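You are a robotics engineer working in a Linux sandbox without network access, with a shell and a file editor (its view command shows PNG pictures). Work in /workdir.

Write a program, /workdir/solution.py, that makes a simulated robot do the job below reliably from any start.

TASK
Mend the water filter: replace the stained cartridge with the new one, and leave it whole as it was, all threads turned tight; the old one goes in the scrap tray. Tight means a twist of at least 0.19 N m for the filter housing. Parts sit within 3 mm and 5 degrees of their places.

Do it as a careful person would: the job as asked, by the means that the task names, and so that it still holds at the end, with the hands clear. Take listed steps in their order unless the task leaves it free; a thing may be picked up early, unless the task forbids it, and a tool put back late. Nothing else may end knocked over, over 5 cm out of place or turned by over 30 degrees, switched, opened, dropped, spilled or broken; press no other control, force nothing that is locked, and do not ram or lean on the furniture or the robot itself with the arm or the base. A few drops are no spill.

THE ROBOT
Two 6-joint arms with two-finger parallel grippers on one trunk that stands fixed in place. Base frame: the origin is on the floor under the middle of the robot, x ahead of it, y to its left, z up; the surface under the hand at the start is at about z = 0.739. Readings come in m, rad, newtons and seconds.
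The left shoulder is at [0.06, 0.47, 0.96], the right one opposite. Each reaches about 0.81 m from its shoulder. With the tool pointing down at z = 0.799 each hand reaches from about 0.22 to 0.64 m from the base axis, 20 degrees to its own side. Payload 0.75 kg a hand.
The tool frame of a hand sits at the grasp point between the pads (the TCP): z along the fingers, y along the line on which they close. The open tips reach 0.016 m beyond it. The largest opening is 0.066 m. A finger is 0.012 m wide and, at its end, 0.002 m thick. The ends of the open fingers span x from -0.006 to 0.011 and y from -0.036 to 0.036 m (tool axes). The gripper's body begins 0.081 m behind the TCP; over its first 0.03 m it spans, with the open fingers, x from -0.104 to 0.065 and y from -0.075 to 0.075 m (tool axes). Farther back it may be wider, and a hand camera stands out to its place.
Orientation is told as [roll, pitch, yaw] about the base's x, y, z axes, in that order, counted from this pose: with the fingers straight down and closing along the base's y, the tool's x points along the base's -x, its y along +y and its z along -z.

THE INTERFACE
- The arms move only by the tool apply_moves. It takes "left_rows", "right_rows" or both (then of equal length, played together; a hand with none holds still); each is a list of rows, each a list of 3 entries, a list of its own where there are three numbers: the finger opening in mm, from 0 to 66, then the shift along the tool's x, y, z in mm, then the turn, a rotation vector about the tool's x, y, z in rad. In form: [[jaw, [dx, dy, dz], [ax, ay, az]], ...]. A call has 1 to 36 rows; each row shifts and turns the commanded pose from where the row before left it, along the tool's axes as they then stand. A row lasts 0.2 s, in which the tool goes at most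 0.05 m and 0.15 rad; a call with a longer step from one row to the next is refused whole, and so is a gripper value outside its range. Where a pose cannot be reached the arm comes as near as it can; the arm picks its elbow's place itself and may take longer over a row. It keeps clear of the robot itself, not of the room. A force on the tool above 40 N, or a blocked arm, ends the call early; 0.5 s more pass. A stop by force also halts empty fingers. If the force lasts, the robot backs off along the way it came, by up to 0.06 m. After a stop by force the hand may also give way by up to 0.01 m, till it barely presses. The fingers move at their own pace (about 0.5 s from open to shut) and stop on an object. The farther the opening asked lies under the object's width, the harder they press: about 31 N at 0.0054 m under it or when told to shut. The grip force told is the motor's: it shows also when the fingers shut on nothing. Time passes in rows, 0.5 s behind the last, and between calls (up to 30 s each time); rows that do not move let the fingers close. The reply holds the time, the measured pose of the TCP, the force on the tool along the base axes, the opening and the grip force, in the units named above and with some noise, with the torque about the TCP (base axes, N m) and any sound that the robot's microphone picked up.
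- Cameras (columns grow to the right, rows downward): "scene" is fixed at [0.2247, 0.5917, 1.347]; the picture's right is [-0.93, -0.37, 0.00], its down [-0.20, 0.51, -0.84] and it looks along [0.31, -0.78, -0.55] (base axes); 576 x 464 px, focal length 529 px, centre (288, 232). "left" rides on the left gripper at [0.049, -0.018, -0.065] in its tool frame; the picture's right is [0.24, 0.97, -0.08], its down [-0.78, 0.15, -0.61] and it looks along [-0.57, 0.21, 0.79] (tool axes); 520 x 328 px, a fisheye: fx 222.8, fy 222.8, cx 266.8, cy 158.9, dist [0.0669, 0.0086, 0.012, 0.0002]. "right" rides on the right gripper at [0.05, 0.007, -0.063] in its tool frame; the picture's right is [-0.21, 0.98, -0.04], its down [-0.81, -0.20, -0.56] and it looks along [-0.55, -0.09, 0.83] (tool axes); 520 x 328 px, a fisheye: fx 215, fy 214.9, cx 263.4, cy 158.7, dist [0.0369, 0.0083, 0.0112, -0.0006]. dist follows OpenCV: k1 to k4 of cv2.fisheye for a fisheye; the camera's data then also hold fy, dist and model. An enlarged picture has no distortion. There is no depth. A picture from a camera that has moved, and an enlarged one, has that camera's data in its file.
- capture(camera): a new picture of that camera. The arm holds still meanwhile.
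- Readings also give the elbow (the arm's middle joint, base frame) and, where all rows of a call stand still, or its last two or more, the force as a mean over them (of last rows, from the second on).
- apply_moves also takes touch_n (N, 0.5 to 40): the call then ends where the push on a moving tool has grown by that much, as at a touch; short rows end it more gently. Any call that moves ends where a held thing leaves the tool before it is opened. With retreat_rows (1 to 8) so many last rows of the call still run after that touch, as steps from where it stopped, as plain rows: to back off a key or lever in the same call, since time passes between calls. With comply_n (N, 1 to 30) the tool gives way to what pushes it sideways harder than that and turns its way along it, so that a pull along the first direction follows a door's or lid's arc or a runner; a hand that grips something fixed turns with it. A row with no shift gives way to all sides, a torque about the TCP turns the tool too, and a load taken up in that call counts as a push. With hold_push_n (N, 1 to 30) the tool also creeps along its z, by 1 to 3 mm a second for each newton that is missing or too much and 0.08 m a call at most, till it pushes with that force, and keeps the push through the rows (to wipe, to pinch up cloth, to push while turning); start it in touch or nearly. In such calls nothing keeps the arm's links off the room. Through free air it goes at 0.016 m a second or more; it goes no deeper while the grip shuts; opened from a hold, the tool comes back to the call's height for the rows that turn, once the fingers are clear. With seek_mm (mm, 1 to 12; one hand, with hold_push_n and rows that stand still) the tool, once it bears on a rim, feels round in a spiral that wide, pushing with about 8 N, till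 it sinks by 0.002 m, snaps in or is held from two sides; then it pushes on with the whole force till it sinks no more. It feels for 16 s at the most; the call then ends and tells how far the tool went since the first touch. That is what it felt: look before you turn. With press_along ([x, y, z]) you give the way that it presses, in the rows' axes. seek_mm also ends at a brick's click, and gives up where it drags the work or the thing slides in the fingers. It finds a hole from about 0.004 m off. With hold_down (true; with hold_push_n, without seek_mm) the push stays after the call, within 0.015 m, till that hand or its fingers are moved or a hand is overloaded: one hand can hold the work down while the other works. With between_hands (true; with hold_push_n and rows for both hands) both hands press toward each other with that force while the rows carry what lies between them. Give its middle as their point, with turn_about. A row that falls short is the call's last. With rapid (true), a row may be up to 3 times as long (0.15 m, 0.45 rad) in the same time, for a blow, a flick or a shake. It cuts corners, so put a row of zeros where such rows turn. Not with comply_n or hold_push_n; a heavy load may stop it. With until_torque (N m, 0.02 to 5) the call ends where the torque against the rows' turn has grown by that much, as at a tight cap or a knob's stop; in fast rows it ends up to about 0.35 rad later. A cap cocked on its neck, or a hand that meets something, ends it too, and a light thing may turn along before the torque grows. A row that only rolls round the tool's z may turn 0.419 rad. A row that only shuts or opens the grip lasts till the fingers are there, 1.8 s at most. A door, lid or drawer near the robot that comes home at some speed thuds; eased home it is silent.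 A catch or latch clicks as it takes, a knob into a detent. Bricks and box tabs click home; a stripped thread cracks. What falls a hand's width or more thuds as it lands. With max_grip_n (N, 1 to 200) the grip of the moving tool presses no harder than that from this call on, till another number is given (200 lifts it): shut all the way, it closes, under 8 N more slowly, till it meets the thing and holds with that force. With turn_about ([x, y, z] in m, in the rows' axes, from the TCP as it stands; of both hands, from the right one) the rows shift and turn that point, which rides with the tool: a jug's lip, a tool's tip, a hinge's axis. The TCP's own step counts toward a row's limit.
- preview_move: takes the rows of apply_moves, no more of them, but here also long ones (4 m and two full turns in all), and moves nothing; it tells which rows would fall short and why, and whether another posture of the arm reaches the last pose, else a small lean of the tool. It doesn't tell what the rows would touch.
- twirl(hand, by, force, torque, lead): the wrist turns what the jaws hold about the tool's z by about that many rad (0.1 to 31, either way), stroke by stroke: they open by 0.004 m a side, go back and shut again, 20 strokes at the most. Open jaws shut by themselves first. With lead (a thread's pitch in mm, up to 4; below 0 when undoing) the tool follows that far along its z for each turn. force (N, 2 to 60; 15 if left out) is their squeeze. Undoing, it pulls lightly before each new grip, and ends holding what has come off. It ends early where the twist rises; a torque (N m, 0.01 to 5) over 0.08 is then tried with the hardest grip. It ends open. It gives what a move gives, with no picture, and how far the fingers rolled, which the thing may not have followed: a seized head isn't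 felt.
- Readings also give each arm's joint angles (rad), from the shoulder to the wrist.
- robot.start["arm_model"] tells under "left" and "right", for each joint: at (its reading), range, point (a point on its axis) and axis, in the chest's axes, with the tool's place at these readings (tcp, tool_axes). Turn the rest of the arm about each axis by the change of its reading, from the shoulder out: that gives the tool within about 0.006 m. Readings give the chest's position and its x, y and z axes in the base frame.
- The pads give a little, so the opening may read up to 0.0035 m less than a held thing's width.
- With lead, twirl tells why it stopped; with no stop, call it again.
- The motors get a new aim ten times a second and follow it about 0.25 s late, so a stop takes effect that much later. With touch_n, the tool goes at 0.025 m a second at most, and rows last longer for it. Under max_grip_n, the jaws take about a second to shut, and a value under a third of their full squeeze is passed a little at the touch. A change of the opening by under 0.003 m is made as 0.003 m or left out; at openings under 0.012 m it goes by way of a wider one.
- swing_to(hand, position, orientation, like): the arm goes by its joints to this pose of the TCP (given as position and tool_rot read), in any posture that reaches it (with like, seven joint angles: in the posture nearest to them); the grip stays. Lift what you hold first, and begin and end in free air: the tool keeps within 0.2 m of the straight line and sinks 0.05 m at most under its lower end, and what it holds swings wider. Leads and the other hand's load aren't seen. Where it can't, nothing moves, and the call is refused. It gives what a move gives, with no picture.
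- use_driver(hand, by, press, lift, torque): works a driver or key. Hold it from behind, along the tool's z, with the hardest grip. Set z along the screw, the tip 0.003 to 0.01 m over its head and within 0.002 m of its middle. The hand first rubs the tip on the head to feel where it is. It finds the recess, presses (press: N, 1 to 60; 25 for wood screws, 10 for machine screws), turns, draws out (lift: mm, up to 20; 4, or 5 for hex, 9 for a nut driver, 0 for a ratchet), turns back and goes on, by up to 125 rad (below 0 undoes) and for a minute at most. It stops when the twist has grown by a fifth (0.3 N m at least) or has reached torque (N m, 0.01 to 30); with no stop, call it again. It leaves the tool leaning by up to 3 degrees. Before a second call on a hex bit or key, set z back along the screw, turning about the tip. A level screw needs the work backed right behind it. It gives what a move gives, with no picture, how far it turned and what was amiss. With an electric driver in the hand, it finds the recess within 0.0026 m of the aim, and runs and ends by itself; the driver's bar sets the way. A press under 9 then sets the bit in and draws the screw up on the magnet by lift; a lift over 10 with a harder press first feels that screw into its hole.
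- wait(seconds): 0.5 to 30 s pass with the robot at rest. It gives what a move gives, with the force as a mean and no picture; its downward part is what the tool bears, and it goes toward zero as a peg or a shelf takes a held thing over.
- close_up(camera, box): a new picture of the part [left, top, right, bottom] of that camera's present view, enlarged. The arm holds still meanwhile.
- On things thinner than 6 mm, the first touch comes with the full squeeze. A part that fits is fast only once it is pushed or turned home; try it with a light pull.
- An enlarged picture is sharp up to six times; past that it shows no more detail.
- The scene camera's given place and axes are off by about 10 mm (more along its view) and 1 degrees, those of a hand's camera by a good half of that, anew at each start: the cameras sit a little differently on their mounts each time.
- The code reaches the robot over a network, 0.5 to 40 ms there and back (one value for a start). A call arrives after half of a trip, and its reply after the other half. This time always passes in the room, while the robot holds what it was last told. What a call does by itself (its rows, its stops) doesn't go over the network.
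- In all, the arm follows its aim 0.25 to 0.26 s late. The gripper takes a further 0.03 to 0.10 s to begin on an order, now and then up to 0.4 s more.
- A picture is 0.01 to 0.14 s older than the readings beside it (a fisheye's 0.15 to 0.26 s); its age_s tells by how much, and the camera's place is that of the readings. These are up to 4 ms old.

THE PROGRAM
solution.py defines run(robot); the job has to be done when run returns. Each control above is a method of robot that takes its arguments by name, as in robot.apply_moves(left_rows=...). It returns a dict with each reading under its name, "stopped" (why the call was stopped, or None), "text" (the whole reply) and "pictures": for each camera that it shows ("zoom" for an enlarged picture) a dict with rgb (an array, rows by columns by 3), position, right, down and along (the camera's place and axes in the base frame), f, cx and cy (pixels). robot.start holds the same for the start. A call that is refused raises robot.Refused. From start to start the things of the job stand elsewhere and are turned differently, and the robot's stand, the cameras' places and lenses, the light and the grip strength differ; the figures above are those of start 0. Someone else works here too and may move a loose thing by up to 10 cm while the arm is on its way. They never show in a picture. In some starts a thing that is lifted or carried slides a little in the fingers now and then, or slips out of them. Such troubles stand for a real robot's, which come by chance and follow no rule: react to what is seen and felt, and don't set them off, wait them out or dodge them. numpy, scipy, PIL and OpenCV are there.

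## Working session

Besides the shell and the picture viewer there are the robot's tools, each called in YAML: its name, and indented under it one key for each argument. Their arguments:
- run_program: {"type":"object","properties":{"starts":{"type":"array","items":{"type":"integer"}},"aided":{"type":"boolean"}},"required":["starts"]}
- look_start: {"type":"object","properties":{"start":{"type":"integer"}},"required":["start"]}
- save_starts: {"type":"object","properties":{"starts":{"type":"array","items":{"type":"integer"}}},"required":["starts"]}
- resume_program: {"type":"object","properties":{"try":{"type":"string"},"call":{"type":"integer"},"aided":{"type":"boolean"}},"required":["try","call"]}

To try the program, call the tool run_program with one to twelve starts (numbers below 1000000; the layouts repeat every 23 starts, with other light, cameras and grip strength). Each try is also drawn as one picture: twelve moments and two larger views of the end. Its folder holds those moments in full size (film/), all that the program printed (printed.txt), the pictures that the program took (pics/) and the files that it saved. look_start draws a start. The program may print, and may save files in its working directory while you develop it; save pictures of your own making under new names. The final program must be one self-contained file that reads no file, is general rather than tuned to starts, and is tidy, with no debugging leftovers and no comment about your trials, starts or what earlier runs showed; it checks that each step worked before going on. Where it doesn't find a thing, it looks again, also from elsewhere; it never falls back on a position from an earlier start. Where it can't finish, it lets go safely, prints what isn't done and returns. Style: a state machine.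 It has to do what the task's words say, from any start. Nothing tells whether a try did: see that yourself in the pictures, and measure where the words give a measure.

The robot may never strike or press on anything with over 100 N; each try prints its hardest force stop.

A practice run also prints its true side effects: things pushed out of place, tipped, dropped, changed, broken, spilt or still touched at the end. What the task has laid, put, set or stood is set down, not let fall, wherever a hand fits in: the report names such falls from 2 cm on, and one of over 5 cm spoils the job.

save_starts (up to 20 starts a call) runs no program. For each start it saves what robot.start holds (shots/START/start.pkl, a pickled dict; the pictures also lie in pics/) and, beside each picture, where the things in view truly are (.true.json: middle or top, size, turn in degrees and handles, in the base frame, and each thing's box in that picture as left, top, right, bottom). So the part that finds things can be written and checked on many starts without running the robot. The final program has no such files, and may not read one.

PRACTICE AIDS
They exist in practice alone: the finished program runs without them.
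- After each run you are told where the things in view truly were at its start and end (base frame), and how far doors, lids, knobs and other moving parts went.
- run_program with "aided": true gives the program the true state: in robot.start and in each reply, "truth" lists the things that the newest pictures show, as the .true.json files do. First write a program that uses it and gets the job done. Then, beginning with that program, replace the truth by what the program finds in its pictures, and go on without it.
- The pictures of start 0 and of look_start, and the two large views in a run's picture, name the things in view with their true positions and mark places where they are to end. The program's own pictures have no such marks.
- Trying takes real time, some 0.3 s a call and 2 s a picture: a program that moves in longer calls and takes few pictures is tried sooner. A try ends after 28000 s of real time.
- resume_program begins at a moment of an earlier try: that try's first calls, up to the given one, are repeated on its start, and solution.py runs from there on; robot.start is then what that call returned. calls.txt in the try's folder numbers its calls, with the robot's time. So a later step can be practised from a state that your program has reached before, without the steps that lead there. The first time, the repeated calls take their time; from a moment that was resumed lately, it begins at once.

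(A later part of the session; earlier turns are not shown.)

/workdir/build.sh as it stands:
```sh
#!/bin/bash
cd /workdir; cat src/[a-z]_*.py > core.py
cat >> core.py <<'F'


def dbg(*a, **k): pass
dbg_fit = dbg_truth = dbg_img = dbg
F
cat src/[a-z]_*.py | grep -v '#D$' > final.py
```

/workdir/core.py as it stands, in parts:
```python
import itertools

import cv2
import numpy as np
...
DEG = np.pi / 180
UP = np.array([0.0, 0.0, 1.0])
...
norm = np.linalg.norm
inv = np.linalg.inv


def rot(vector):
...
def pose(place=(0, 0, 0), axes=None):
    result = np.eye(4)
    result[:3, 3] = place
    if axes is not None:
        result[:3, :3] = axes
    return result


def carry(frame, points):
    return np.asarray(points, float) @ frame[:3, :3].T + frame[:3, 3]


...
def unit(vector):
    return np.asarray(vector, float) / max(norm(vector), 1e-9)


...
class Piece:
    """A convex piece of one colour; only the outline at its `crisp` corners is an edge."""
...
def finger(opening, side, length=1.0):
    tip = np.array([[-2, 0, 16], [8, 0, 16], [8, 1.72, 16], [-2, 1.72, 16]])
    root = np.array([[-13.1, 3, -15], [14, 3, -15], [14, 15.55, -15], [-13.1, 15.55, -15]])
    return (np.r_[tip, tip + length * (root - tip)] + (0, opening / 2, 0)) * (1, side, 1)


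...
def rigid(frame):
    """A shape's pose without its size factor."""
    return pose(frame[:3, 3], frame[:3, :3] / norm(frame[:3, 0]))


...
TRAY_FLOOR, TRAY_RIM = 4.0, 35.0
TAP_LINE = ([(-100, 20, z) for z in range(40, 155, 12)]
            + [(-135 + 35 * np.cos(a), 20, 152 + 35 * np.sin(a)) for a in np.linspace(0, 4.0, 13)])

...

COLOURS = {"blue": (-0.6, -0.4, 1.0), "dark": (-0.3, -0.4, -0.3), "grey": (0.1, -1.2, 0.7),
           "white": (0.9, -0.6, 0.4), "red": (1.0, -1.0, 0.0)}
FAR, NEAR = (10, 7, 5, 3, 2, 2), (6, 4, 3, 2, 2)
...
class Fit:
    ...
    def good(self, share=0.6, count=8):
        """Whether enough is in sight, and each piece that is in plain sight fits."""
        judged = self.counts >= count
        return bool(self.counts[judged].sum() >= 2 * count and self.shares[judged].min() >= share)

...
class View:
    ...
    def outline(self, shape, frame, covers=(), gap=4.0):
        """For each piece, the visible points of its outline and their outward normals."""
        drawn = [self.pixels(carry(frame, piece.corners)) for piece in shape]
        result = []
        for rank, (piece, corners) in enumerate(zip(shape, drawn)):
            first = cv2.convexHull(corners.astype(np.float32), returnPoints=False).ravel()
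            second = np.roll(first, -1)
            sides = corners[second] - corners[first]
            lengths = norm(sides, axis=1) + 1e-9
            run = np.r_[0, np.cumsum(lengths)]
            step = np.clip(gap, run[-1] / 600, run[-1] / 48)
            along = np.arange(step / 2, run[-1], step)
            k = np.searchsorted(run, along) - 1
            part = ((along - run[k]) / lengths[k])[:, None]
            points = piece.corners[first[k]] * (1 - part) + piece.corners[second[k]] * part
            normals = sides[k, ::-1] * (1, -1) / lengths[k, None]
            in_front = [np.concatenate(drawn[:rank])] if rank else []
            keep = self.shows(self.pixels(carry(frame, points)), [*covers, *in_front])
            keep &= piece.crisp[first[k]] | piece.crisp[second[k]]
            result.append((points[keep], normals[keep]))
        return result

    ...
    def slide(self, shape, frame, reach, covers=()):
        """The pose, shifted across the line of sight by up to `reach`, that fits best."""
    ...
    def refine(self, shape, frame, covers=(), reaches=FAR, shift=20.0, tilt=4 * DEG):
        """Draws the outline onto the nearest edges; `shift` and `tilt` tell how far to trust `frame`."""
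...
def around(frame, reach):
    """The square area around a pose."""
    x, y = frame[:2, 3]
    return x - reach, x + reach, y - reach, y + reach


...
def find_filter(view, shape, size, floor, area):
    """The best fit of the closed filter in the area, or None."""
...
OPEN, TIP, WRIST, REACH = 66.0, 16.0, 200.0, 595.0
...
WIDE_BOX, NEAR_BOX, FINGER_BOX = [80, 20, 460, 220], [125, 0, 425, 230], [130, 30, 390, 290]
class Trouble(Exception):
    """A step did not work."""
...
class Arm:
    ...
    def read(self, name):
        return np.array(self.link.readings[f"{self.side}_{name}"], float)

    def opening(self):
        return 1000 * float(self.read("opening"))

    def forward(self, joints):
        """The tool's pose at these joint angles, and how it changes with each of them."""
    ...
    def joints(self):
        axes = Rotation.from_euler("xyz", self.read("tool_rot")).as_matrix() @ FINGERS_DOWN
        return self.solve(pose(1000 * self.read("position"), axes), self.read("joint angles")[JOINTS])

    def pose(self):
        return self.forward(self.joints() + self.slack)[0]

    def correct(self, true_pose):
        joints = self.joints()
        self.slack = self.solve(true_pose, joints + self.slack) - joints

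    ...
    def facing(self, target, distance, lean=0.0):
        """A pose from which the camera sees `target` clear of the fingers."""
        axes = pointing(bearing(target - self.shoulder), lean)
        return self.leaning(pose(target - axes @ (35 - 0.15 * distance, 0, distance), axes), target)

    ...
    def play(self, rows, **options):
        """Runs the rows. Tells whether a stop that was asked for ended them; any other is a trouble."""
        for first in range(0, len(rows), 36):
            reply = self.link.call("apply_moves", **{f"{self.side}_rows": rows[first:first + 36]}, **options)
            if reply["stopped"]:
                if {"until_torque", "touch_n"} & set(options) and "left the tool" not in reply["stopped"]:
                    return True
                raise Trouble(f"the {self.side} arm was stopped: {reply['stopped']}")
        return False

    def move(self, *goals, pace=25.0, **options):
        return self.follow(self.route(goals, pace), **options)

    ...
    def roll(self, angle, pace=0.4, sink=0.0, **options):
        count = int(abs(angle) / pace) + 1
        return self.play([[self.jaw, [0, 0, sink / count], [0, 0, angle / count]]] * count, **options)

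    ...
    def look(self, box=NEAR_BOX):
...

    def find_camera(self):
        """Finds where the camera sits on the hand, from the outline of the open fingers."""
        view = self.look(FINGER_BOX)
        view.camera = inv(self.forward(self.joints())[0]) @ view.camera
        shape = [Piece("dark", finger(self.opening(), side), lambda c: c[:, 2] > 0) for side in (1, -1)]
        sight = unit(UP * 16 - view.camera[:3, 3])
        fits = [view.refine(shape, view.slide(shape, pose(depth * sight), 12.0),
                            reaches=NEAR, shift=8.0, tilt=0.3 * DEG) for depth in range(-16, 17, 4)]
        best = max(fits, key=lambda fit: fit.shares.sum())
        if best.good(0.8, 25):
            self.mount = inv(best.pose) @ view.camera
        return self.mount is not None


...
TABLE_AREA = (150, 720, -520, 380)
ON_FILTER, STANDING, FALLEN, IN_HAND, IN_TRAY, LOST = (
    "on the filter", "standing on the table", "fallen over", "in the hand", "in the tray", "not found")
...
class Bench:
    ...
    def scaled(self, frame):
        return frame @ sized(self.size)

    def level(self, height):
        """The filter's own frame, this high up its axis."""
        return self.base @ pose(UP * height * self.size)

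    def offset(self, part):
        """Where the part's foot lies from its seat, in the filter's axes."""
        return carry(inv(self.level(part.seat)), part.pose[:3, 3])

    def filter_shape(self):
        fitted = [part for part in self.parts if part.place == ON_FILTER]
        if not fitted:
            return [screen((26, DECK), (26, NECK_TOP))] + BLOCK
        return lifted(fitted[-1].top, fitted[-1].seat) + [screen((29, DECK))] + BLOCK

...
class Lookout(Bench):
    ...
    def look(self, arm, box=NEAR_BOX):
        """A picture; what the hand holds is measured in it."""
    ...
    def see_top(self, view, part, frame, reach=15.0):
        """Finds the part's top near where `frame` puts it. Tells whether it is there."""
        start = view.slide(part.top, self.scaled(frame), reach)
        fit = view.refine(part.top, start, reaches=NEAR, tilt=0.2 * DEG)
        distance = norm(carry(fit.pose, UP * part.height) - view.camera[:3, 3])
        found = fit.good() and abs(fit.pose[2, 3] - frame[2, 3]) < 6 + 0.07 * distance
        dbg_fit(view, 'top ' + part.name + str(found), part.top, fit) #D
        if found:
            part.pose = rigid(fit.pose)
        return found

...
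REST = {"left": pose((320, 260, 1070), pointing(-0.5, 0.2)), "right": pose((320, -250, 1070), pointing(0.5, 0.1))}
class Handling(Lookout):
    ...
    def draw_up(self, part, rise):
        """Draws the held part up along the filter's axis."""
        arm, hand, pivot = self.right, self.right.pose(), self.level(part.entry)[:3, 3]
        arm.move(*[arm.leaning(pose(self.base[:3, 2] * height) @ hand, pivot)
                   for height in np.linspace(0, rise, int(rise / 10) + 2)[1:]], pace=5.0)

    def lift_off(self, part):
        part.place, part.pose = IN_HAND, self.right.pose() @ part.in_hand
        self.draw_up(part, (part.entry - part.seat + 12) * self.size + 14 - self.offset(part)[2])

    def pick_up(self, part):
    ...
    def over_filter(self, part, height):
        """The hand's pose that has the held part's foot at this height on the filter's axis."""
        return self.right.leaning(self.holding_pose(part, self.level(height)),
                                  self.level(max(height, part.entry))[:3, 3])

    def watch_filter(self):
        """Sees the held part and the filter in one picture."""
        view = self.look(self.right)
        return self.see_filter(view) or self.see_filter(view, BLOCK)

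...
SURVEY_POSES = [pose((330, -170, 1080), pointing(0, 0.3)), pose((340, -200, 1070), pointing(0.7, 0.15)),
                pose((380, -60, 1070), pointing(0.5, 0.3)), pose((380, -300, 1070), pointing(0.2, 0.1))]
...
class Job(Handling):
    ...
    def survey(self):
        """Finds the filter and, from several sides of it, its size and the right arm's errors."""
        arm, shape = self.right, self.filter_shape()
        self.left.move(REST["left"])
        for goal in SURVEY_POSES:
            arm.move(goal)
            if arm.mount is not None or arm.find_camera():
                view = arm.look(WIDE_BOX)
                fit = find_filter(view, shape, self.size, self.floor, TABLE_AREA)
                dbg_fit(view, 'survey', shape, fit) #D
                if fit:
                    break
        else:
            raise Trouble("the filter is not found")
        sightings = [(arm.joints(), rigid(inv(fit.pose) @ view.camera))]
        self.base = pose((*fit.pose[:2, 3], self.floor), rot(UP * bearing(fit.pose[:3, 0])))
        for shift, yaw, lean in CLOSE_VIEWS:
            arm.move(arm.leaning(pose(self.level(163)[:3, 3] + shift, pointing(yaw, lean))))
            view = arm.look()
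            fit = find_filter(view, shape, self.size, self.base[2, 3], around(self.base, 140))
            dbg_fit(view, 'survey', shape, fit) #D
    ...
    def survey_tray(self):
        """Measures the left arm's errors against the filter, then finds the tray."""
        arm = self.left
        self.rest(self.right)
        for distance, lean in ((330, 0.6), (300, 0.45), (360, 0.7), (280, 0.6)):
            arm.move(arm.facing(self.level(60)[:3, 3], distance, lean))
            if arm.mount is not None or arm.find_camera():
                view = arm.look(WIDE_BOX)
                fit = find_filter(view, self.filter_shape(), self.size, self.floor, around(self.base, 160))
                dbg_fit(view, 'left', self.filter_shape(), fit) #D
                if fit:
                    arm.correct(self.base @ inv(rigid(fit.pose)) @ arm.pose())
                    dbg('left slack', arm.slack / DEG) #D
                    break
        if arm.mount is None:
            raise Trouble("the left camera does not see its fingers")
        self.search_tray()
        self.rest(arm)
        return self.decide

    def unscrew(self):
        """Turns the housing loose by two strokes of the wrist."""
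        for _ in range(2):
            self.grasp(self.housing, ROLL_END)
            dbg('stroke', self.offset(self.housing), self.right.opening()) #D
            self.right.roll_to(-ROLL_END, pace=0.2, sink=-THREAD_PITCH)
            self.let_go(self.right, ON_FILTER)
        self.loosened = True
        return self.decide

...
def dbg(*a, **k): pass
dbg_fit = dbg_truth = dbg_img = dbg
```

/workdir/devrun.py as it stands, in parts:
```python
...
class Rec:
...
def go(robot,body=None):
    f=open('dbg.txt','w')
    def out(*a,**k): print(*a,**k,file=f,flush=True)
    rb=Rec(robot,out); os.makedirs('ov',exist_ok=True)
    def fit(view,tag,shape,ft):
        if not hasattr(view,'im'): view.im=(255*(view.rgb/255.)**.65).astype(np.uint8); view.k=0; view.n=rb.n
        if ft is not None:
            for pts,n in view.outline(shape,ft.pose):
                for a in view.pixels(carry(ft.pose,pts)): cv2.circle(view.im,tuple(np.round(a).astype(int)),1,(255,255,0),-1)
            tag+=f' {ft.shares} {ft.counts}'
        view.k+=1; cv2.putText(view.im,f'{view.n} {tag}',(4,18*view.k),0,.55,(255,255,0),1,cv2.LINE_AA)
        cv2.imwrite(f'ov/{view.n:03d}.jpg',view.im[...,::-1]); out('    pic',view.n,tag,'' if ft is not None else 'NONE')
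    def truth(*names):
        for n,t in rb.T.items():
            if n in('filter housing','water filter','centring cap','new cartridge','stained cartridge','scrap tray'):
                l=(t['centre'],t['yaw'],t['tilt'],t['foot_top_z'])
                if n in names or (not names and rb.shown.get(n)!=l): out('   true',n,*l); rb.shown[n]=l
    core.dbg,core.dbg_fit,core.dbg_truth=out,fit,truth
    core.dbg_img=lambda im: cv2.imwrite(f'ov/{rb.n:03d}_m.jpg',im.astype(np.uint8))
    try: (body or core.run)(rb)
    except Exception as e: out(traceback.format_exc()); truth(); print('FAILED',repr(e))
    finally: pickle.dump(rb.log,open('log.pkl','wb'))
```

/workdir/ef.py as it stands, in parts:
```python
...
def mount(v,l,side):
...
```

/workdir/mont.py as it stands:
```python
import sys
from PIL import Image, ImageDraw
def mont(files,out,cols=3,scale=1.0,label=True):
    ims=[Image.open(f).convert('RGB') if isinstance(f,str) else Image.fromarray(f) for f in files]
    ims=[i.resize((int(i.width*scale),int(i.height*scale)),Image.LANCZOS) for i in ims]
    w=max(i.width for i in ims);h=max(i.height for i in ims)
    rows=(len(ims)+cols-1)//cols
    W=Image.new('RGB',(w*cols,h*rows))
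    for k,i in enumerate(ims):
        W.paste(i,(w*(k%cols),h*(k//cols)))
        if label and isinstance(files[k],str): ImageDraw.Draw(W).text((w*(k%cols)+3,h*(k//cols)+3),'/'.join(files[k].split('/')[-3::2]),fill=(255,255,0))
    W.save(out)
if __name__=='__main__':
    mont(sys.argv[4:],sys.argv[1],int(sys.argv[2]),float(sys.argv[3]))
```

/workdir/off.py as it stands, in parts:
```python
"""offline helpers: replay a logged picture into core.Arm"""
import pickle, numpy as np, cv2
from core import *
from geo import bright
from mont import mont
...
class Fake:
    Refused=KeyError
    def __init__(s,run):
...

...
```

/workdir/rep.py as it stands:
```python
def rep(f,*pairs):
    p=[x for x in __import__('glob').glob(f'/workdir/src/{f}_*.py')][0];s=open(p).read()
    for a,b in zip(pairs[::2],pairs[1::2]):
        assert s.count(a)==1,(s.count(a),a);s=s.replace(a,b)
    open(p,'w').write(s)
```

View /tmp/a.png

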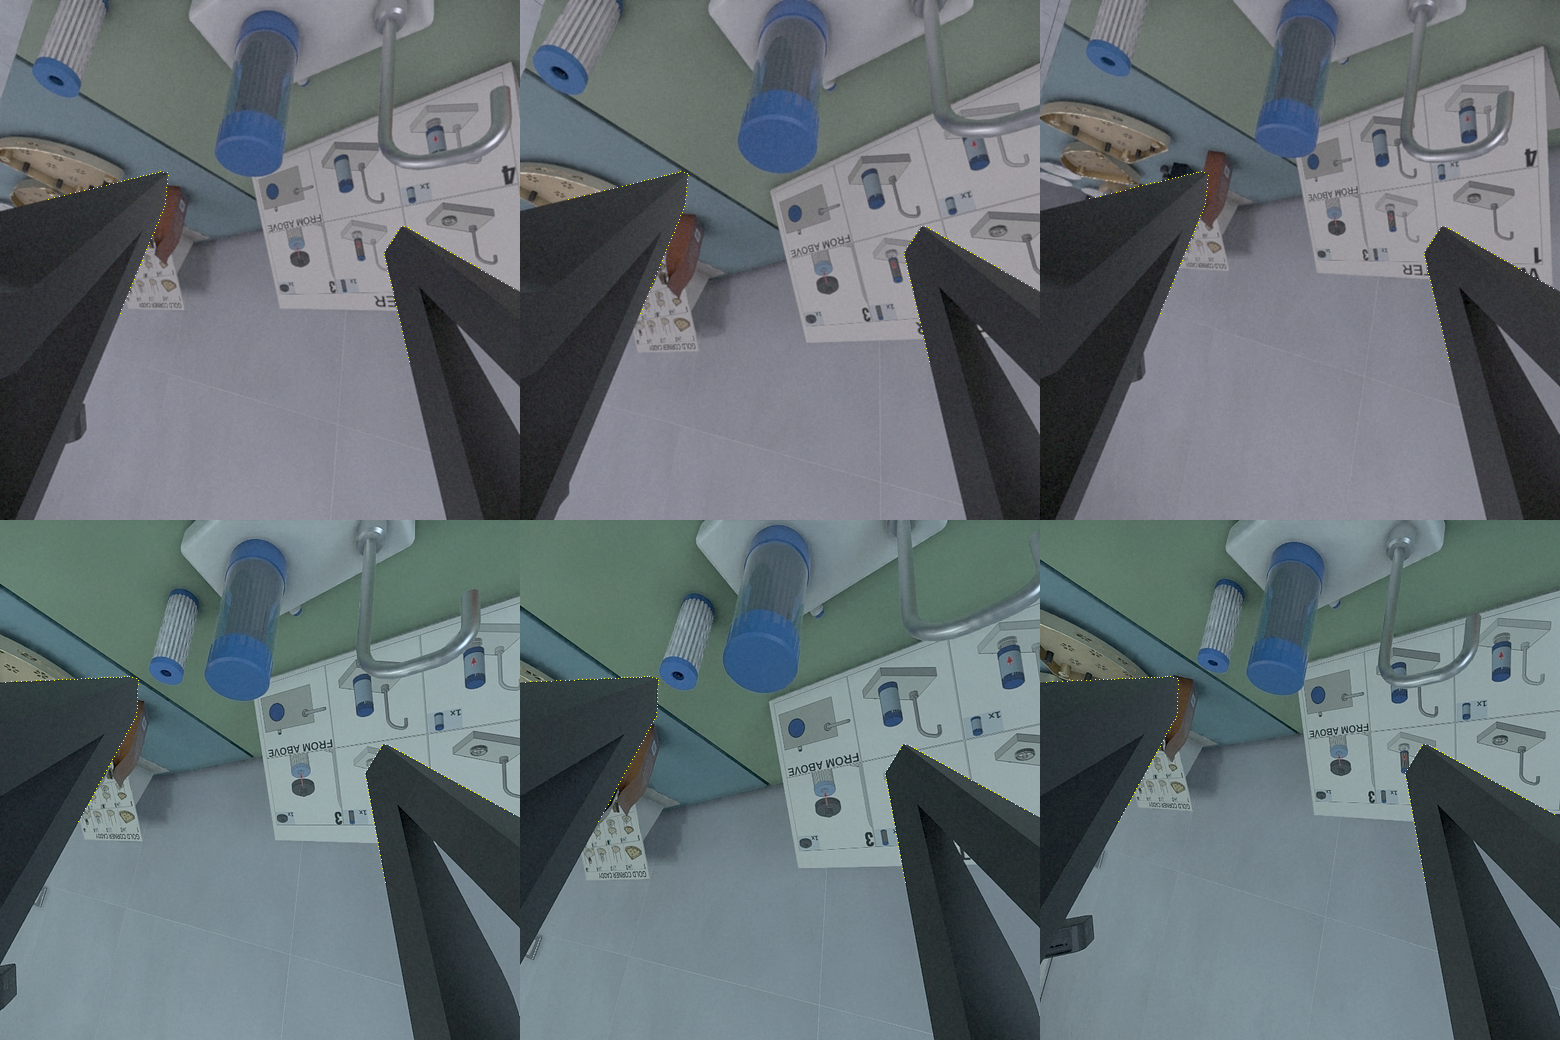

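```bash
cd /workdir && sed -n '/== unscrew/,/== take_cap/p' runs/017_start70/dbg.txt | cut -c1-170; cat > t1.py <<'E'
from off import *
import sys
for run in sys.argv[1:]:
    F=Fake(run); L=open(f'runs/{run}/dbg.txt').read().split('\n')
    i=[k for k,l in enumerate(L) if l.startswith('tug')][-1]; pic=int(L[i-1].split()[1]); c=F.pics[pic][0]
    print(run)
    for n,k,o in F.log[c-7:c+2]:
        if n=='apply_moves': print('  ',len(k['right_rows']),np.array(o['right_position'])*1000,np.array(o['right_tool_rot'])/DEG,o['right_force'],o['right_torque'])
E
python t1.py 017_start70 017_start73 017_start75 017_start54
```

```text
== unscrew 86.2
    pic 24 filter [0. 1.] [  0 146] 
    pic 24 top housingTrue [1.] [74] 
  grasp miss [  3.04  -1.25 -20.48] [-0.26 -0.2   0.06]
    pic 25 filter [0. 1.] [  0 155] 
    pic 25 top housingTrue [1.] [90] 
  grasp miss [0.6  2.27 3.81] [-0.3  -0.28  0.28]
    pic 26 filter [0. 1.] [  0 149] 
    pic 26 top housingTrue [1.] [86] 
  grasp miss [ 0.45 -0.81 -0.79] [ 0.14 -0.12 -0.39]
stroke [-0.76 -0.52  0.59] 59.2
    pic 27 filter [0. 1.] [  0 145] 
    pic 27 top housingTrue [1.] [75] 
  grasp miss [  1.48   1.08 -20.55] [-0.76  0.08 -0.12]
    pic 28 filter [0. 1.] [  0 152] 
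    pic 28 top housingTrue [1.] [94] 
  grasp miss [-0.54  0.53  7.61] [ 0.16 -0.14  0.1 ]
    pic 29 filter [0. 1.] [  0 148] 
    pic 29 top housingTrue [1.] [88] 
  grasp miss [ 0.11 -0.42 -0.63] [ 0.04 -0.24  0.2 ]
stroke [-0.79 -0.36  3.3 ] 59.2
   true filter housing [0.463, -0.074, 0.848] -161.0 0 [0.781, 0.915]
   true stained cartridge [0.463, -0.074, 0.83] -93.0 0 [0.775, 0.885]
   true water filter [0.475, -0.013, 0.839] -93.0 0 [0.741, 0.937]

== take_housing 141.1
    pic 30 top new cartridgeTrue [1.] [28] 
spot housing [ 366.   -292.    740.35] 29.486279010772705
    pic 31 filter [0.   0.99] [  0 145] 
    pic 31 top housingTrue [1.] [73] 
  grasp miss [  3.32  -1.44 -22.8 ] [-0.77  0.49 -0.55]
    pic 32 filter [0. 1.] [  0 148] 
    pic 32 top housingTrue [1.] [90] 
  grasp miss [-1.18  2.42  2.95] [-0.18 -0.24  0.33]
    pic 33 filter [0. 1.] [  0 149] 
    pic 33 top housingTrue [1.] [88] 
  grasp miss [ 0.63 -0.06  3.63] [ 0.2  -0.27 -0.03]
    pic 34 held housing [0.93 0.95] [75 22] 
   slid [-3.66 -0.72  0.02]
    pic 34 filter [0. 0. 0. 1.] [  0   0   0 132] 
    pic 35 held housing [0.96 0.86] [76 22] 
    pic 35 filter [0. 0. 0. 1.] [  0   0   0 125] 
tug 9.219495266839317 19.229901110878473 9.974635909617518
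   true filter housing [0.453, -0.081, 0.982] 2.0 7 [0.911, 1.054]

== park 180.2
    pic 36 held housing [0.95 0.77] [75 22] 
    pic 37 held housing [0.84 1.  ] [75 22] 
-1.5/-0.6 -0.2/1.3 0.8/0.2 0.8/0.3 1.3/0.9 1.5/4.3 4.0/11.2     pic 38 top housingTrue [1.] [83] 
   true filter housing [0.362, -0.285, 0.808] -11.0 0 [0.741, 0.875]
   true centring cap [0.462, -0.074, 0.889] -93.0 0 [0.877, 0.9]

== take_cap 199.2
017_start70
   2 [462.1 -75.1 904.6] [  -3.9     1.6  -120.21] [0.2, -0.6, 0.3] [0.11, -0.28, 0.0]
   15 [461.9 -74.9 908. ] [ 4.13 -0.52 42.4 ] [0.2, -0.6, -2.2] [0.05, -0.13, -0.04]
   2 [461.5 -75.2 912.6] [ 4.3  -0.29 42.74] [0.3, -0.5, -2.7] [0.02, -0.1, 0.01]
   2 [460.8 -75.9 917.9] [ 4.3  -0.11 42.8 ] [0.8, 1.2, -3.2] [0.1, -0.09, -0.01]
   26 [ 448.9  -85.6 1038.8] [ 4.41 -6.02 43.6 ] [2.3, 1.7, -1.2] [0.01, -0.05, 0.04]
017_start73
   2 [ 429.6 -135.9  913.3] [   1.89   -0.29 -119.92] [-2.5, -1.5, 2.9] [0.19, 0.05, 0.03]
   15 [ 430.  -136.   913.8] [-1.78 -0.52 42.51] [-0.7, -0.1, 9.5] [-0.25, 0.04, -0.09]
   2 [ 429.6 -136.5  918.5] [-1.83  0.   43.03] [1.2, 0.7, -2.7] [0.2, -0.24, 0.0]
   2 [ 429.2 -136.9  923. ] [-1.78  0.52 43.03] [-0.9, -0.3, -2.2] [0.03, -0.09, 0.02]
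   28 [ 427.9 -139.1 1062.9] [-2.01  0.11 41.88] [-4.9, -2.4, -3.5] [0.07, -0.07, 0.01]
017_start75
   9 [ 457.3 -100.7  896.7] [  -1.78    0.11 -120.78] [1.3, 0.1, 1.9] [-0.07, 0.04, -0.02]
   2 [ 457.3 -100.7  896.6] [  -1.78    0.11 -120.78] [-1.1, -0.5, 2.5] [-0.1, -0.25, -0.02]
   15 [ 458.5 -100.2  896.9] [ 1.89  0.11 41.42] [-0.4, 0.0, 5.3] [-0.05, -0.25, -0.04]
   2 [ 457.1 -101.1  903.3] [ 1.89  0.8  42.  ] [-2.2, -2.7, -1.8] [-0.02, -0.04, -0.01]
   26 [ 449.4 -105.6 1019.4] [ 2.18 -0.17 42.17] [3.7, 4.1, -0.4] [-0.02, 0.05, 0.0]
017_start54
   2 [425.8 -67.4 888.2] [  -0.17    1.43 -116.02] [-1.0, -2.0, 4.6] [0.1, 0.24, 0.0]
   15 [425.6 -67.1 888.4] [ 0.69 -1.32 46.81] [-4.2, -4.2, 5.1] [0.0, 0.1, -0.05]
   2 [424.5 -67.8 890.8] [ 0.74 -0.8  47.5 ] [0.1, -0.9, -1.9] [0.16, -0.09, -0.02]
   2 [424.2 -68.4 895.5] [ 0.69 -0.52 47.5 ] [-0.5, 0.2, -2.7] [0.09, -0.09, -0.03]
   24 [ 423.6  -73.1 1015.6] [ 0.69 -0.97 47.73] [-2.5, -3.9, -3.0] [0.07, -0.07, -0.03]
```

```bash
cd /workdir && cat > t2.py <<'E'
from rep import rep
rep('c','"blue": (-0.6, -0.4, 1.0)','"blue": (-0.7, -0.47, 1.0)')
rep('d','''    def find_camera(self):
        """Finds where the camera sits on the hand, from the outline of the open fingers."""
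        view = self.look(FINGER_BOX)
        view.camera = inv(self.forward(self.joints())[0]) @ view.camera
        shape = [Piece("dark", finger(self.opening(), side), lambda c: c[:, 2] > 0) for side in (1, -1)]
        sight = unit(UP * 16 - view.camera[:3, 3])
        fits = [view.refine(shape, view.slide(shape, pose(depth * sight), 12.0),
                            reaches=NEAR, shift=8.0, tilt=0.3 * DEG) for depth in range(-16, 17, 4)]
        best = max(fits, key=lambda fit: fit.shares.sum())
        if best.good(0.8, 25):
            self.mount = inv(best.pose) @ view.camera
        return self.mount is not None
''','''    def find_camera(self, goals):
        """Finds where the camera sits on the hand, from the open fingers' outline at one of these poses."""
        found = []
        for goal in goals if self.mount is None else []:
            self.move(goal)
            view = self.look(FINGER_BOX)
            view.camera = inv(self.forward(self.joints())[0]) @ view.camera
            shape = [Piece("dark", finger(self.opening(), side), lambda c: c[:, 2] > 0) for side in (1, -1)]
            sight = unit(UP * TIP - view.camera[:3, 3])
            for depth in range(-16, 17, 4):
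                start = view.slide(shape, pose(depth * sight), 12.0)
                fit = view.refine(shape, start, reaches=NEAR, shift=8.0, tilt=0.3 * DEG)
                if fit.good(0.55, 25):
                    found.append((fit.shares.mean(), inv(fit.pose) @ view.camera))
            if any(share > 0.93 for share, _ in found):
                break
        if found:
            self.mount = max(found, key=first)[1]
            dbg('camera', self.side, max(found, key=first)[0], self.mount[:3, 3]) #D
        if self.mount is None:
            raise Trouble(f"the {self.side} camera does not see its fingers")
''','for first in range(0, len(rows), 36):','for start in range(0, len(rows), 36):','rows[first:first + 36]','rows[start:start + 36]')
rep('a','import itertools\n','import itertools\nimport operator\n','inv = np.linalg.inv\n','inv = np.linalg.inv\nfirst = operator.itemgetter(0)\n')
rep('c','''            first = cv2.convexHull(corners.astype(np.float32), returnPoints=False).ravel()
            second = np.roll(first, -1)
            sides = corners[second] - corners[first]''','''            starts = cv2.convexHull(corners.astype(np.float32), returnPoints=False).ravel()
            ends = np.roll(starts, -1)
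            sides = corners[ends] - corners[starts]''','piece.corners[first[k]] * (1 - part) + piece.corners[second[k]] * part','piece.corners[starts[k]] * (1 - part) + piece.corners[ends[k]] * part','piece.crisp[first[k]] | piece.crisp[second[k]]','piece.crisp[starts[k]] | piece.crisp[ends[k]]')
rep('b','''[(-100, 20, z) for z in range(40, 155, 12)]
            + [(-135 + 35 * np.cos(a), 20, 152 + 35 * np.sin(a))''','''[(-100, 23, z) for z in range(40, 155, 12)]
            + [(-137 + 37 * np.cos(a), 23, 150 + 37 * np.sin(a))''')
rep('g','''        part.place, part.pose = IN_HAND, self.right.pose() @ part.in_hand
        self.draw_up(part, (part.entry - part.seat + 12) * self.size + 14 - self.offset(part)[2])
''','''        """Draws the held part off the filter, keeping it on the axis by eye."""
        part.place, part.pose = IN_HAND, self.right.pose() @ part.in_hand
        start = part.seat + self.offset(part)[2] / self.size + 20
        self.draw_up(part, 20.0)
        for height in np.arange(part.entry + 27, start + 5, -20.0)[::-1]:
            self.watch_filter()
            dbg('  lift', self.offset(part)) #D
            self.right.move(self.over_filter(part, height), pace=4.0)
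''')
rep('f','''        distance = norm(carry(fit.pose, UP * part.height) - view.camera[:3, 3])
''','''        if not fit.good(0.85) and part.place == ON_FILTER:
            fit = view.refine(part.top, fit.pose, reaches=NEAR, tilt=6 * DEG)
            fit.pose = self.scaled(pose(carry(fit.pose, UP * part.grip) - UP * part.grip * self.size))
        distance = norm(carry(fit.pose, UP * part.height) - view.camera[:3, 3])
''')
rep('h','''        for goal in SURVEY_POSES:
            arm.move(goal)
            if arm.mount is not None or arm.find_camera():
                view = arm.look(WIDE_BOX)
                fit = find_filter(view, shape, self.size, self.floor, TABLE_AREA)
                dbg_fit(view, 'survey', shape, fit) #D
                if fit:
                    break
''','''        arm.find_camera(SURVEY_POSES)
        for goal in SURVEY_POSES:
            arm.move(goal)
            view = arm.look(WIDE_BOX)
            fit = find_filter(view, shape, self.size, self.floor, TABLE_AREA)
            dbg_fit(view, 'survey', shape, fit) #D
            if fit:
                break
''','''        for distance, lean in ((330, 0.6), (300, 0.45), (360, 0.7), (280, 0.6)):
            arm.move(arm.facing(self.level(60)[:3, 3], distance, lean))
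            if arm.mount is not None or arm.find_camera():
                view = arm.look(WIDE_BOX)
                fit = find_filter(view, self.filter_shape(), self.size, self.floor, around(self.base, 160))
                dbg_fit(view, 'left', self.filter_shape(), fit) #D
                if fit:
                    arm.correct(self.base @ inv(rigid(fit.pose)) @ arm.pose())
                    dbg('left slack', arm.slack / DEG) #D
                    break
        if arm.mount is None:
            raise Trouble("the left camera does not see its fingers")
''','''        goals = [arm.facing(self.level(60)[:3, 3], distance, lean)
                 for distance, lean in ((330, 0.6), (300, 0.45), (360, 0.7), (280, 0.6))]
        arm.find_camera([REST["left"]] + goals)
        for goal in goals:
            arm.move(goal)
            view = arm.look(WIDE_BOX)
            fit = find_filter(view, self.filter_shape(), self.size, self.floor, around(self.base, 160))
            dbg_fit(view, 'left', self.filter_shape(), fit) #D
            if fit:
                arm.correct(self.base @ inv(rigid(fit.pose)) @ arm.pose())
                dbg('left slack', arm.slack / DEG) #D
                break
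''','''by two strokes of the wrist."""
        for _ in range(2):''','''by strokes of the wrist."""
        for _ in range(3):''')
s=open('devrun.py').read()
s=s.replace("        if not hasattr(view,'im')","        if ft is not None: fits.append((rb.n,tag,[(p.colour,p.corners,p.crisp) for p in shape],ft.pose,view.camera,list(view.covers)))\n        if not hasattr(view,'im')").replace("    rb=Rec(robot,out);","    fits=[]\n    rb=Rec(robot,out);").replace("finally: pickle.dump(rb.log,open('log.pkl','wb'))","finally: pickle.dump(rb.log,open('log.pkl','wb')); pickle.dump(fits,open('fits.pkl','wb'))")
open('devrun.py','w').write(s)
E
python t2.py && ./build.sh; du -sh runs; df -h /workdir | tail -1
```

```text
2.6G	runs
/dev/vda        252G  4.1G   78G   5% /
```

run_program:
  starts: [55,56,70,72,73,76,77,78,79,80]
  aided: true

```text
start 55: the program ran to its end; ended at 796 s after 574 calls; force stops 0; side effects: none; picture: runs/018_start55/film.png
truly, at the start (base frame, m): new cartridge middle [0.44, -0.335, 0.794], turned 145.0 degrees; filter housing middle [0.447, -0.127, 0.839], turned -110.0 degrees; stained cartridge middle [0.447, -0.127, 0.827], turned -110.0 degrees; scrap top [0.628, 0.116, 0.744], turned -100.0 degrees; water filter middle [0.475, -0.074, 0.836], turned -110.0 degrees; sample bag middle [0.643, -0.587, 0.818]; leaflet middle [0.771, -0.22, 0.877], turned -80.0 degrees; caddy shelf middle [0.443, -0.663, 0.759], turned -96.0 degrees
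truly, at the end (base frame, m): new cartridge middle [0.444, -0.132, 0.827], turned 167.0 degrees; filter housing middle [0.444, -0.133, 0.839], turned -174.0 degrees; stained cartridge middle [0.617, 0.117, 0.764], turned -11.0 degrees; scrap top [0.618, 0.122, 0.744], turned -101.0 degrees; scrap tray middle [0.618, 0.122, 0.757], turned -101.0 degrees; water filter middle [0.456, -0.074, 0.836], turned -94.0 degrees; thrust collar middle [0.48, 0.457, 0.745], turned -79.0 degrees; crank middle [0.718, 0.396, 0.755], turned -144.0 degrees; crank grip middle [0.57, 0.486, 0.759], turned -103.0 degrees
take_housing: the housing is not in the right hand
take_housing: the right arm was stopped: stopped in row 11 (right hand): the held thing left the tool; the commanded pose is now the measured one
take_housing: the housing is still on its thread
unscrew: the right arm was stopped: stopped in row 10 (right hand): the held thing left the tool; the commanded pose is now the measured one
The housing is tightened with 0.36 N m.
The filter is mended and the stained cartridge is in the scrap tray.

start 56: the program ran to its end; ended at 623 s after 473 calls; force stops 0; side effects: none; picture: runs/018_start56/film.png
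truly, at the start (base frame, m): new cartridge middle [0.284, -0.213, 0.808], turned 32.0 degrees; centring cap middle [0.431, -0.064, 0.907], turned -99.0 degrees; filter housing middle [0.431, -0.064, 0.858], turned -99.0 degrees; stained cartridge middle [0.431, -0.064, 0.845], turned -99.0 degrees; scrap top [0.56, 0.241, 0.753], turned -102.0 degrees; water filter middle [0.45, -0.001, 0.854], turned -99.0 degrees; scrap tray middle [0.56, 0.241, 0.766], turned -102.0 degrees
truly, at the end (base frame, m): new cartridge middle [0.431, -0.064, 0.845], turned 31.0 degrees; centring cap middle [0.43, -0.064, 0.907], turned -86.0 degrees; filter housing middle [0.431, -0.064, 0.858], turned 80.0 degrees; stained cartridge middle [0.564, 0.245, 0.775], turned -9.0 degrees; scrap top [0.56, 0.241, 0.753], turned -102.0 degrees; scrap tray middle [0.56, 0.241, 0.766], turned -102.0 degrees; top nut middle [0.46, 0.528, 0.759], turned -44.0 degrees; water filter middle [0.45, -0.001, 0.854], turned -99.0 degrees; thrust collar middle [0.402, 0.515, 0.755], turned -44.0 degrees; crank grip middle [0.48, 0.592, 0.767], turned -58.0 degrees; burr holder middle [0.547, 0.625, 0.763], turned -43.0 degrees; leaflet middle [0.722, -0.092, 0.875], turned -90.0 degrees
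The housing is tightened with 0.37 N m.
The filter is mended and the stained cartridge is in the scrap tray.

start 70: the program ran to its end; ended at 601 s after 451 calls; force stops 0; side effects: none; picture: runs/018_start70/film.png
truly, at the start (base frame, m): new cartridge middle [0.459, -0.201, 0.796], turned -101.0 degrees; filter housing middle [0.463, -0.073, 0.842], turned -92.0 degrees; stained cartridge middle [0.463, -0.073, 0.83], turned -92.0 degrees; scrap top [0.447, 0.217, 0.746], turned -90.0 degrees; scrap tray middle [0.447, 0.217, 0.76], turned -90.0 degrees; water filter middle [0.474, -0.012, 0.839], turned -92.0 degrees
truly, at the end (base frame, m): new cartridge middle [0.462, -0.075, 0.83], turned -92.0 degrees; filter housing middle [0.462, -0.075, 0.842], turned -70.0 degrees; stained cartridge middle [0.456, 0.211, 0.766], turned 0.0 degrees; scrap top [0.447, 0.217, 0.746], turned -90.0 degrees; scrap tray middle [0.447, 0.217, 0.76], turned -90.0 degrees; top nut middle [0.439, 0.468, 0.751], turned -78.0 degrees; water filter middle [0.474, -0.015, 0.839], turned -94.0 degrees; thrust collar middle [0.45, 0.539, 0.747], turned -39.0 degrees; crank middle [0.597, 0.482, 0.755], turned -113.0 degrees; leaflet middle [0.735, -0.042, 0.864], turned -95.0 degrees
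The housing is tightened with 0.37 N m.
The filter is mended and the stained cartridge is in the scrap tray.

start 72: the program ran to its end; ended at 560 s after 431 calls; force stops 0; side effects: none; picture: runs/018_start72/film.png
truly, at the start (base frame, m): new cartridge middle [0.281, -0.22, 0.786], turned -78.0 degrees; filter housing middle [0.371, -0.132, 0.831], turned -92.0 degrees; stained cartridge middle [0.371, -0.132, 0.819], turned -92.0 degrees; scrap top [0.489, 0.16, 0.737], turned -81.0 degrees; leaflet middle [0.613, -0.211, 0.858], turned -88.0 degrees; sample bag middle [0.481, -0.574, 0.821]; water filter middle [0.381, -0.073, 0.828], turned -92.0 degrees; scrap tray middle [0.489, 0.16, 0.751], turned -81.0 degrees
truly, at the end (base frame, m): new cartridge middle [0.371, -0.132, 0.819], turned -80.0 degrees; filter housing middle [0.371, -0.132, 0.831], turned 75.0 degrees; stained cartridge middle [0.489, 0.167, 0.756], turned 10.0 degrees; scrap top [0.489, 0.16, 0.737], turned -81.0 degrees; scrap tray middle [0.489, 0.16, 0.751], turned -81.0 degrees; top nut middle [0.456, 0.4, 0.741], turned -82.0 degrees; thrust collar middle [0.378, 0.448, 0.738], turned -84.0 degrees; crank middle [0.583, 0.454, 0.748], turned -122.0 degrees; crank grip middle [0.5, 0.492, 0.752], turned -98.0 degrees; water filter middle [0.381, -0.073, 0.828], turned -92.0 degrees; leaflet middle [0.613, -0.211, 0.858], turned -88.0 degrees; burr shaft middle [0.538, 0.596, 0.807], turned -140.0 degrees; ring burr middle [0.375, 0.587, 0.743], turned -93.0 degrees; sample bag middle [0.481, -0.574, 0.821]; burr holder middle [0.538, 0.596, 0.745], turned -140.0 degrees
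The housing is tightened with 0.38 N m.
The filter is mended and the stained cartridge is in the scrap tray.

start 73: the program ran to its end; ended at 538 s after 411 calls; force stops 0; side effects: none; picture: runs/018_start73/film.png
truly, at the start (base frame, m): new cartridge middle [0.551, -0.317, 0.797], turned -87.0 degrees; filter housing middle [0.43, -0.136, 0.847], turned -104.0 degrees; stained cartridge middle [0.43, -0.136, 0.833], turned -104.0 degrees; scrap top [0.546, 0.155, 0.742], turned -92.0 degrees; water filter middle [0.455, -0.074, 0.843], turned -104.0 degrees; scrap tray middle [0.546, 0.155, 0.756], turned -92.0 degrees; sample bag middle [0.554, -0.589, 0.817]
truly, at the end (base frame, m): new cartridge middle [0.429, -0.136, 0.833], turned -62.0 degrees; filter housing middle [0.429, -0.136, 0.847], turned 4.0 degrees; stained cartridge middle [0.553, 0.162, 0.764], turned 1.0 degrees; scrap top [0.546, 0.155, 0.742], turned -92.0 degrees; scrap tray middle [0.546, 0.155, 0.756], turned -92.0 degrees; top nut middle [0.539, 0.444, 0.747], turned -51.0 degrees; water filter middle [0.454, -0.074, 0.843], turned -104.0 degrees; thrust collar middle [0.475, 0.477, 0.743], turned -125.0 degrees; leaflet middle [0.779, -0.044, 0.866], turned -97.0 degrees
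The housing is tightened with 0.37 N m.
The filter is mended and the stained cartridge is in the scrap tray.

start 76: the program ran to its end; ended at 579 s after 436 calls; force stops 0; side effects: none; picture: runs/018_start76/film.png
truly, at the start (base frame, m): new cartridge middle [0.457, -0.209, 0.792], turned 117.0 degrees; filter housing middle [0.414, -0.119, 0.836], turned -86.0 degrees; stained cartridge middle [0.414, -0.119, 0.824], turned -86.0 degrees; scrap top [0.497, 0.196, 0.744], turned -82.0 degrees; water filter middle [0.417, -0.06, 0.833], turned -86.0 degrees; scrap tray middle [0.497, 0.196, 0.758], turned -82.0 degrees
truly, at the end (base frame, m): new cartridge middle [0.415, -0.119, 0.824], turned 123.0 degrees; filter housing middle [0.415, -0.119, 0.836], turned 21.0 degrees; stained cartridge middle [0.499, 0.192, 0.764], turned 8.0 degrees; scrap top [0.497, 0.196, 0.744], turned -82.0 degrees; scrap tray middle [0.497, 0.196, 0.758], turned -82.0 degrees; top nut middle [0.438, 0.416, 0.749], turned -59.0 degrees; leaflet middle [0.717, 0.037, 0.882], turned -83.0 degrees; crank grip middle [0.489, 0.497, 0.758], turned -96.0 degrees; water filter middle [0.418, -0.061, 0.833], turned -85.0 degrees; thrust collar middle [0.413, 0.509, 0.745], turned -60.0 degrees; crank middle [0.6, 0.483, 0.754], turned -72.0 degrees
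The housing is tightened with 0.37 N m.
The filter is mended and the stained cartridge is in the scrap tray.

start 77: the program ran to its end; ended at 660 s after 508 calls; force stops 0; side effects: none; picture: runs/018_start77/film.png
truly, at the start (base frame, m): new cartridge middle [0.425, -0.164, 0.782], turned -61.0 degrees; centring cap middle [0.426, -0.069, 0.869], turned -107.0 degrees; filter housing middle [0.426, -0.069, 0.825], turned -107.0 degrees; stained cartridge middle [0.426, -0.069, 0.814], turned -107.0 degrees; scrap top [0.539, 0.22, 0.734], turned -95.0 degrees; water filter middle [0.451, -0.017, 0.822], turned -107.0 degrees; scrap tray middle [0.539, 0.22, 0.748], turned -95.0 degrees; leaflet middle [0.727, 0.033, 0.863], turned -88.0 degrees
truly, at the end (base frame, m): new cartridge middle [0.426, -0.069, 0.814], turned -51.0 degrees; centring cap middle [0.426, -0.069, 0.869], turned -105.0 degrees; filter housing middle [0.426, -0.069, 0.825], turned 21.0 degrees; stained cartridge middle [0.543, 0.219, 0.754], turned -5.0 degrees; scrap top [0.539, 0.22, 0.734], turned -95.0 degrees; scrap tray middle [0.539, 0.22, 0.748], turned -95.0 degrees; top nut middle [0.425, 0.493, 0.74], turned -91.0 degrees; water filter middle [0.451, -0.017, 0.822], turned -107.0 degrees; leaflet middle [0.727, 0.033, 0.863], turned -88.0 degrees; crank middle [0.566, 0.511, 0.745], turned -160.0 degrees; crank grip middle [0.494, 0.545, 0.749], turned -77.0 degrees; thrust collar middle [0.418, 0.572, 0.736], turned -145.0 degrees; burr shaft middle [0.558, 0.611, 0.81], turned -113.0 degrees; burr holder middle [0.558, 0.611, 0.743], turned -113.0 degrees
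hand_over: the right arm was stopped: stopped in row 8 (right hand): the held thing left the tool; the commanded pose is now the measured one
The housing is tightened with 0.36 N m.
The filter is mended and the stained cartridge is in the scrap tray.

start 78: the program ran to its end; ended at 595 s after 444 calls; force stops 0; side effects: none; picture: runs/018_start78/film.png
truly, at the start (base frame, m): new cartridge middle [0.44, -0.335, 0.794], turned 145.0 degrees; filter housing middle [0.447, -0.127, 0.839], turned -110.0 degrees; stained cartridge middle [0.447, -0.127, 0.827], turned -110.0 degrees; scrap top [0.628, 0.116, 0.744], turned -100.0 degrees; water filter middle [0.475, -0.074, 0.836], turned -110.0 degrees
truly, at the end (base frame, m): new cartridge middle [0.447, -0.127, 0.827], turned 167.0 degrees; filter housing middle [0.447, -0.127, 0.839], turned -55.0 degrees; stained cartridge middle [0.611, 0.118, 0.764], turned -9.0 degrees; scrap top [0.614, 0.12, 0.744], turned -101.0 degrees; scrap tray middle [0.614, 0.12, 0.757], turned -101.0 degrees; water filter middle [0.476, -0.074, 0.836], turned -110.0 degrees; crank middle [0.718, 0.396, 0.755], turned -144.0 degrees
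The housing is tightened with 0.36 N m.
The filter is mended and the stained cartridge is in the scrap tray.

start 79: the program ran to its end; ended at 620 s after 484 calls; force stops 0; side effects: none; picture: runs/018_start79/film.png
truly, at the start (base frame, m): new cartridge middle [0.284, -0.213, 0.808], turned 32.0 degrees; centring cap middle [0.431, -0.064, 0.907], turned -99.0 degrees; filter housing middle [0.431, -0.064, 0.858], turned -99.0 degrees; stained cartridge middle [0.431, -0.064, 0.845], turned -99.0 degrees; scrap top [0.56, 0.241, 0.753], turned -102.0 degrees; water filter middle [0.45, -0.001, 0.854], turned -99.0 degrees
truly, at the end (base frame, m): new cartridge middle [0.431, -0.071, 0.845], turned 30.0 degrees; centring cap middle [0.43, -0.071, 0.907], turned -101.0 degrees; filter housing middle [0.431, -0.071, 0.858], turned -112.0 degrees; stained cartridge middle [0.562, 0.249, 0.774], turned -10.0 degrees; scrap top [0.56, 0.241, 0.753], turned -102.0 degrees; scrap tray middle [0.56, 0.241, 0.766], turned -102.0 degrees; top nut middle [0.46, 0.528, 0.759], turned -44.0 degrees; thrust collar middle [0.402, 0.515, 0.755], turned -44.0 degrees; water filter middle [0.455, -0.009, 0.854], turned -103.0 degrees; crank grip middle [0.48, 0.592, 0.767], turned -58.0 degrees; burr shaft middle [0.547, 0.625, 0.832], turned -43.0 degrees; burr holder middle [0.547, 0.625, 0.763], turned -43.0 degrees; leaflet middle [0.722, -0.092, 0.875], turned -90.0 degrees
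take_housing: the right arm was stopped: stopped in row 4 (right hand): the held thing left the tool; the commanded pose is now the measured one
The housing is tightened with 0.37 N m.
The filter is mended and the stained cartridge is in the scrap tray.

start 80: the program ran to its end; ended at 611 s after 458 calls; force stops 0; side effects: none; picture: runs/018_start80/film.png
truly, at the start (base frame, m): new cartridge middle [0.482, -0.308, 0.79], turned 85.0 degrees; centring cap middle [0.434, -0.108, 0.882], turned -100.0 degrees; filter housing middle [0.434, -0.108, 0.836], turned -100.0 degrees; stained cartridge middle [0.434, -0.108, 0.824], turned -100.0 degrees; scrap top [0.529, 0.176, 0.74], turned -83.0 degrees; water filter middle [0.452, -0.049, 0.833], turned -100.0 degrees; scrap tray middle [0.529, 0.176, 0.753], turned -83.0 degrees; top nut middle [0.468, 0.424, 0.746], turned -122.0 degrees
truly, at the end (base frame, m): new cartridge middle [0.434, -0.107, 0.824], turned 108.0 degrees; centring cap middle [0.434, -0.107, 0.882], turned -100.0 degrees; filter housing middle [0.434, -0.107, 0.836], turned -159.0 degrees; stained cartridge middle [0.535, 0.206, 0.774], turned 29.0 degrees; scrap top [0.529, 0.182, 0.74], turned -83.0 degrees; scrap tray middle [0.529, 0.182, 0.753], turned -83.0 degrees; top nut middle [0.468, 0.424, 0.746], turned -122.0 degrees; thrust collar middle [0.462, 0.515, 0.742], turned -46.0 degrees; crank grip middle [0.516, 0.526, 0.753], turned -58.0 degrees; water filter middle [0.453, -0.049, 0.833], turned -100.0 degrees; crank middle [0.701, 0.486, 0.75], turned -114.0 degrees; burr shaft middle [0.58, 0.593, 0.821], turned -76.0 degrees; burr holder middle [0.58, 0.594, 0.75], turned -76.0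 degrees; leaflet middle [0.752, -0.119, 0.872], turned -89.0 degrees
The housing is tightened with 0.36 N m.
The filter is mended and the stained cartridge is in the scrap tray.
```

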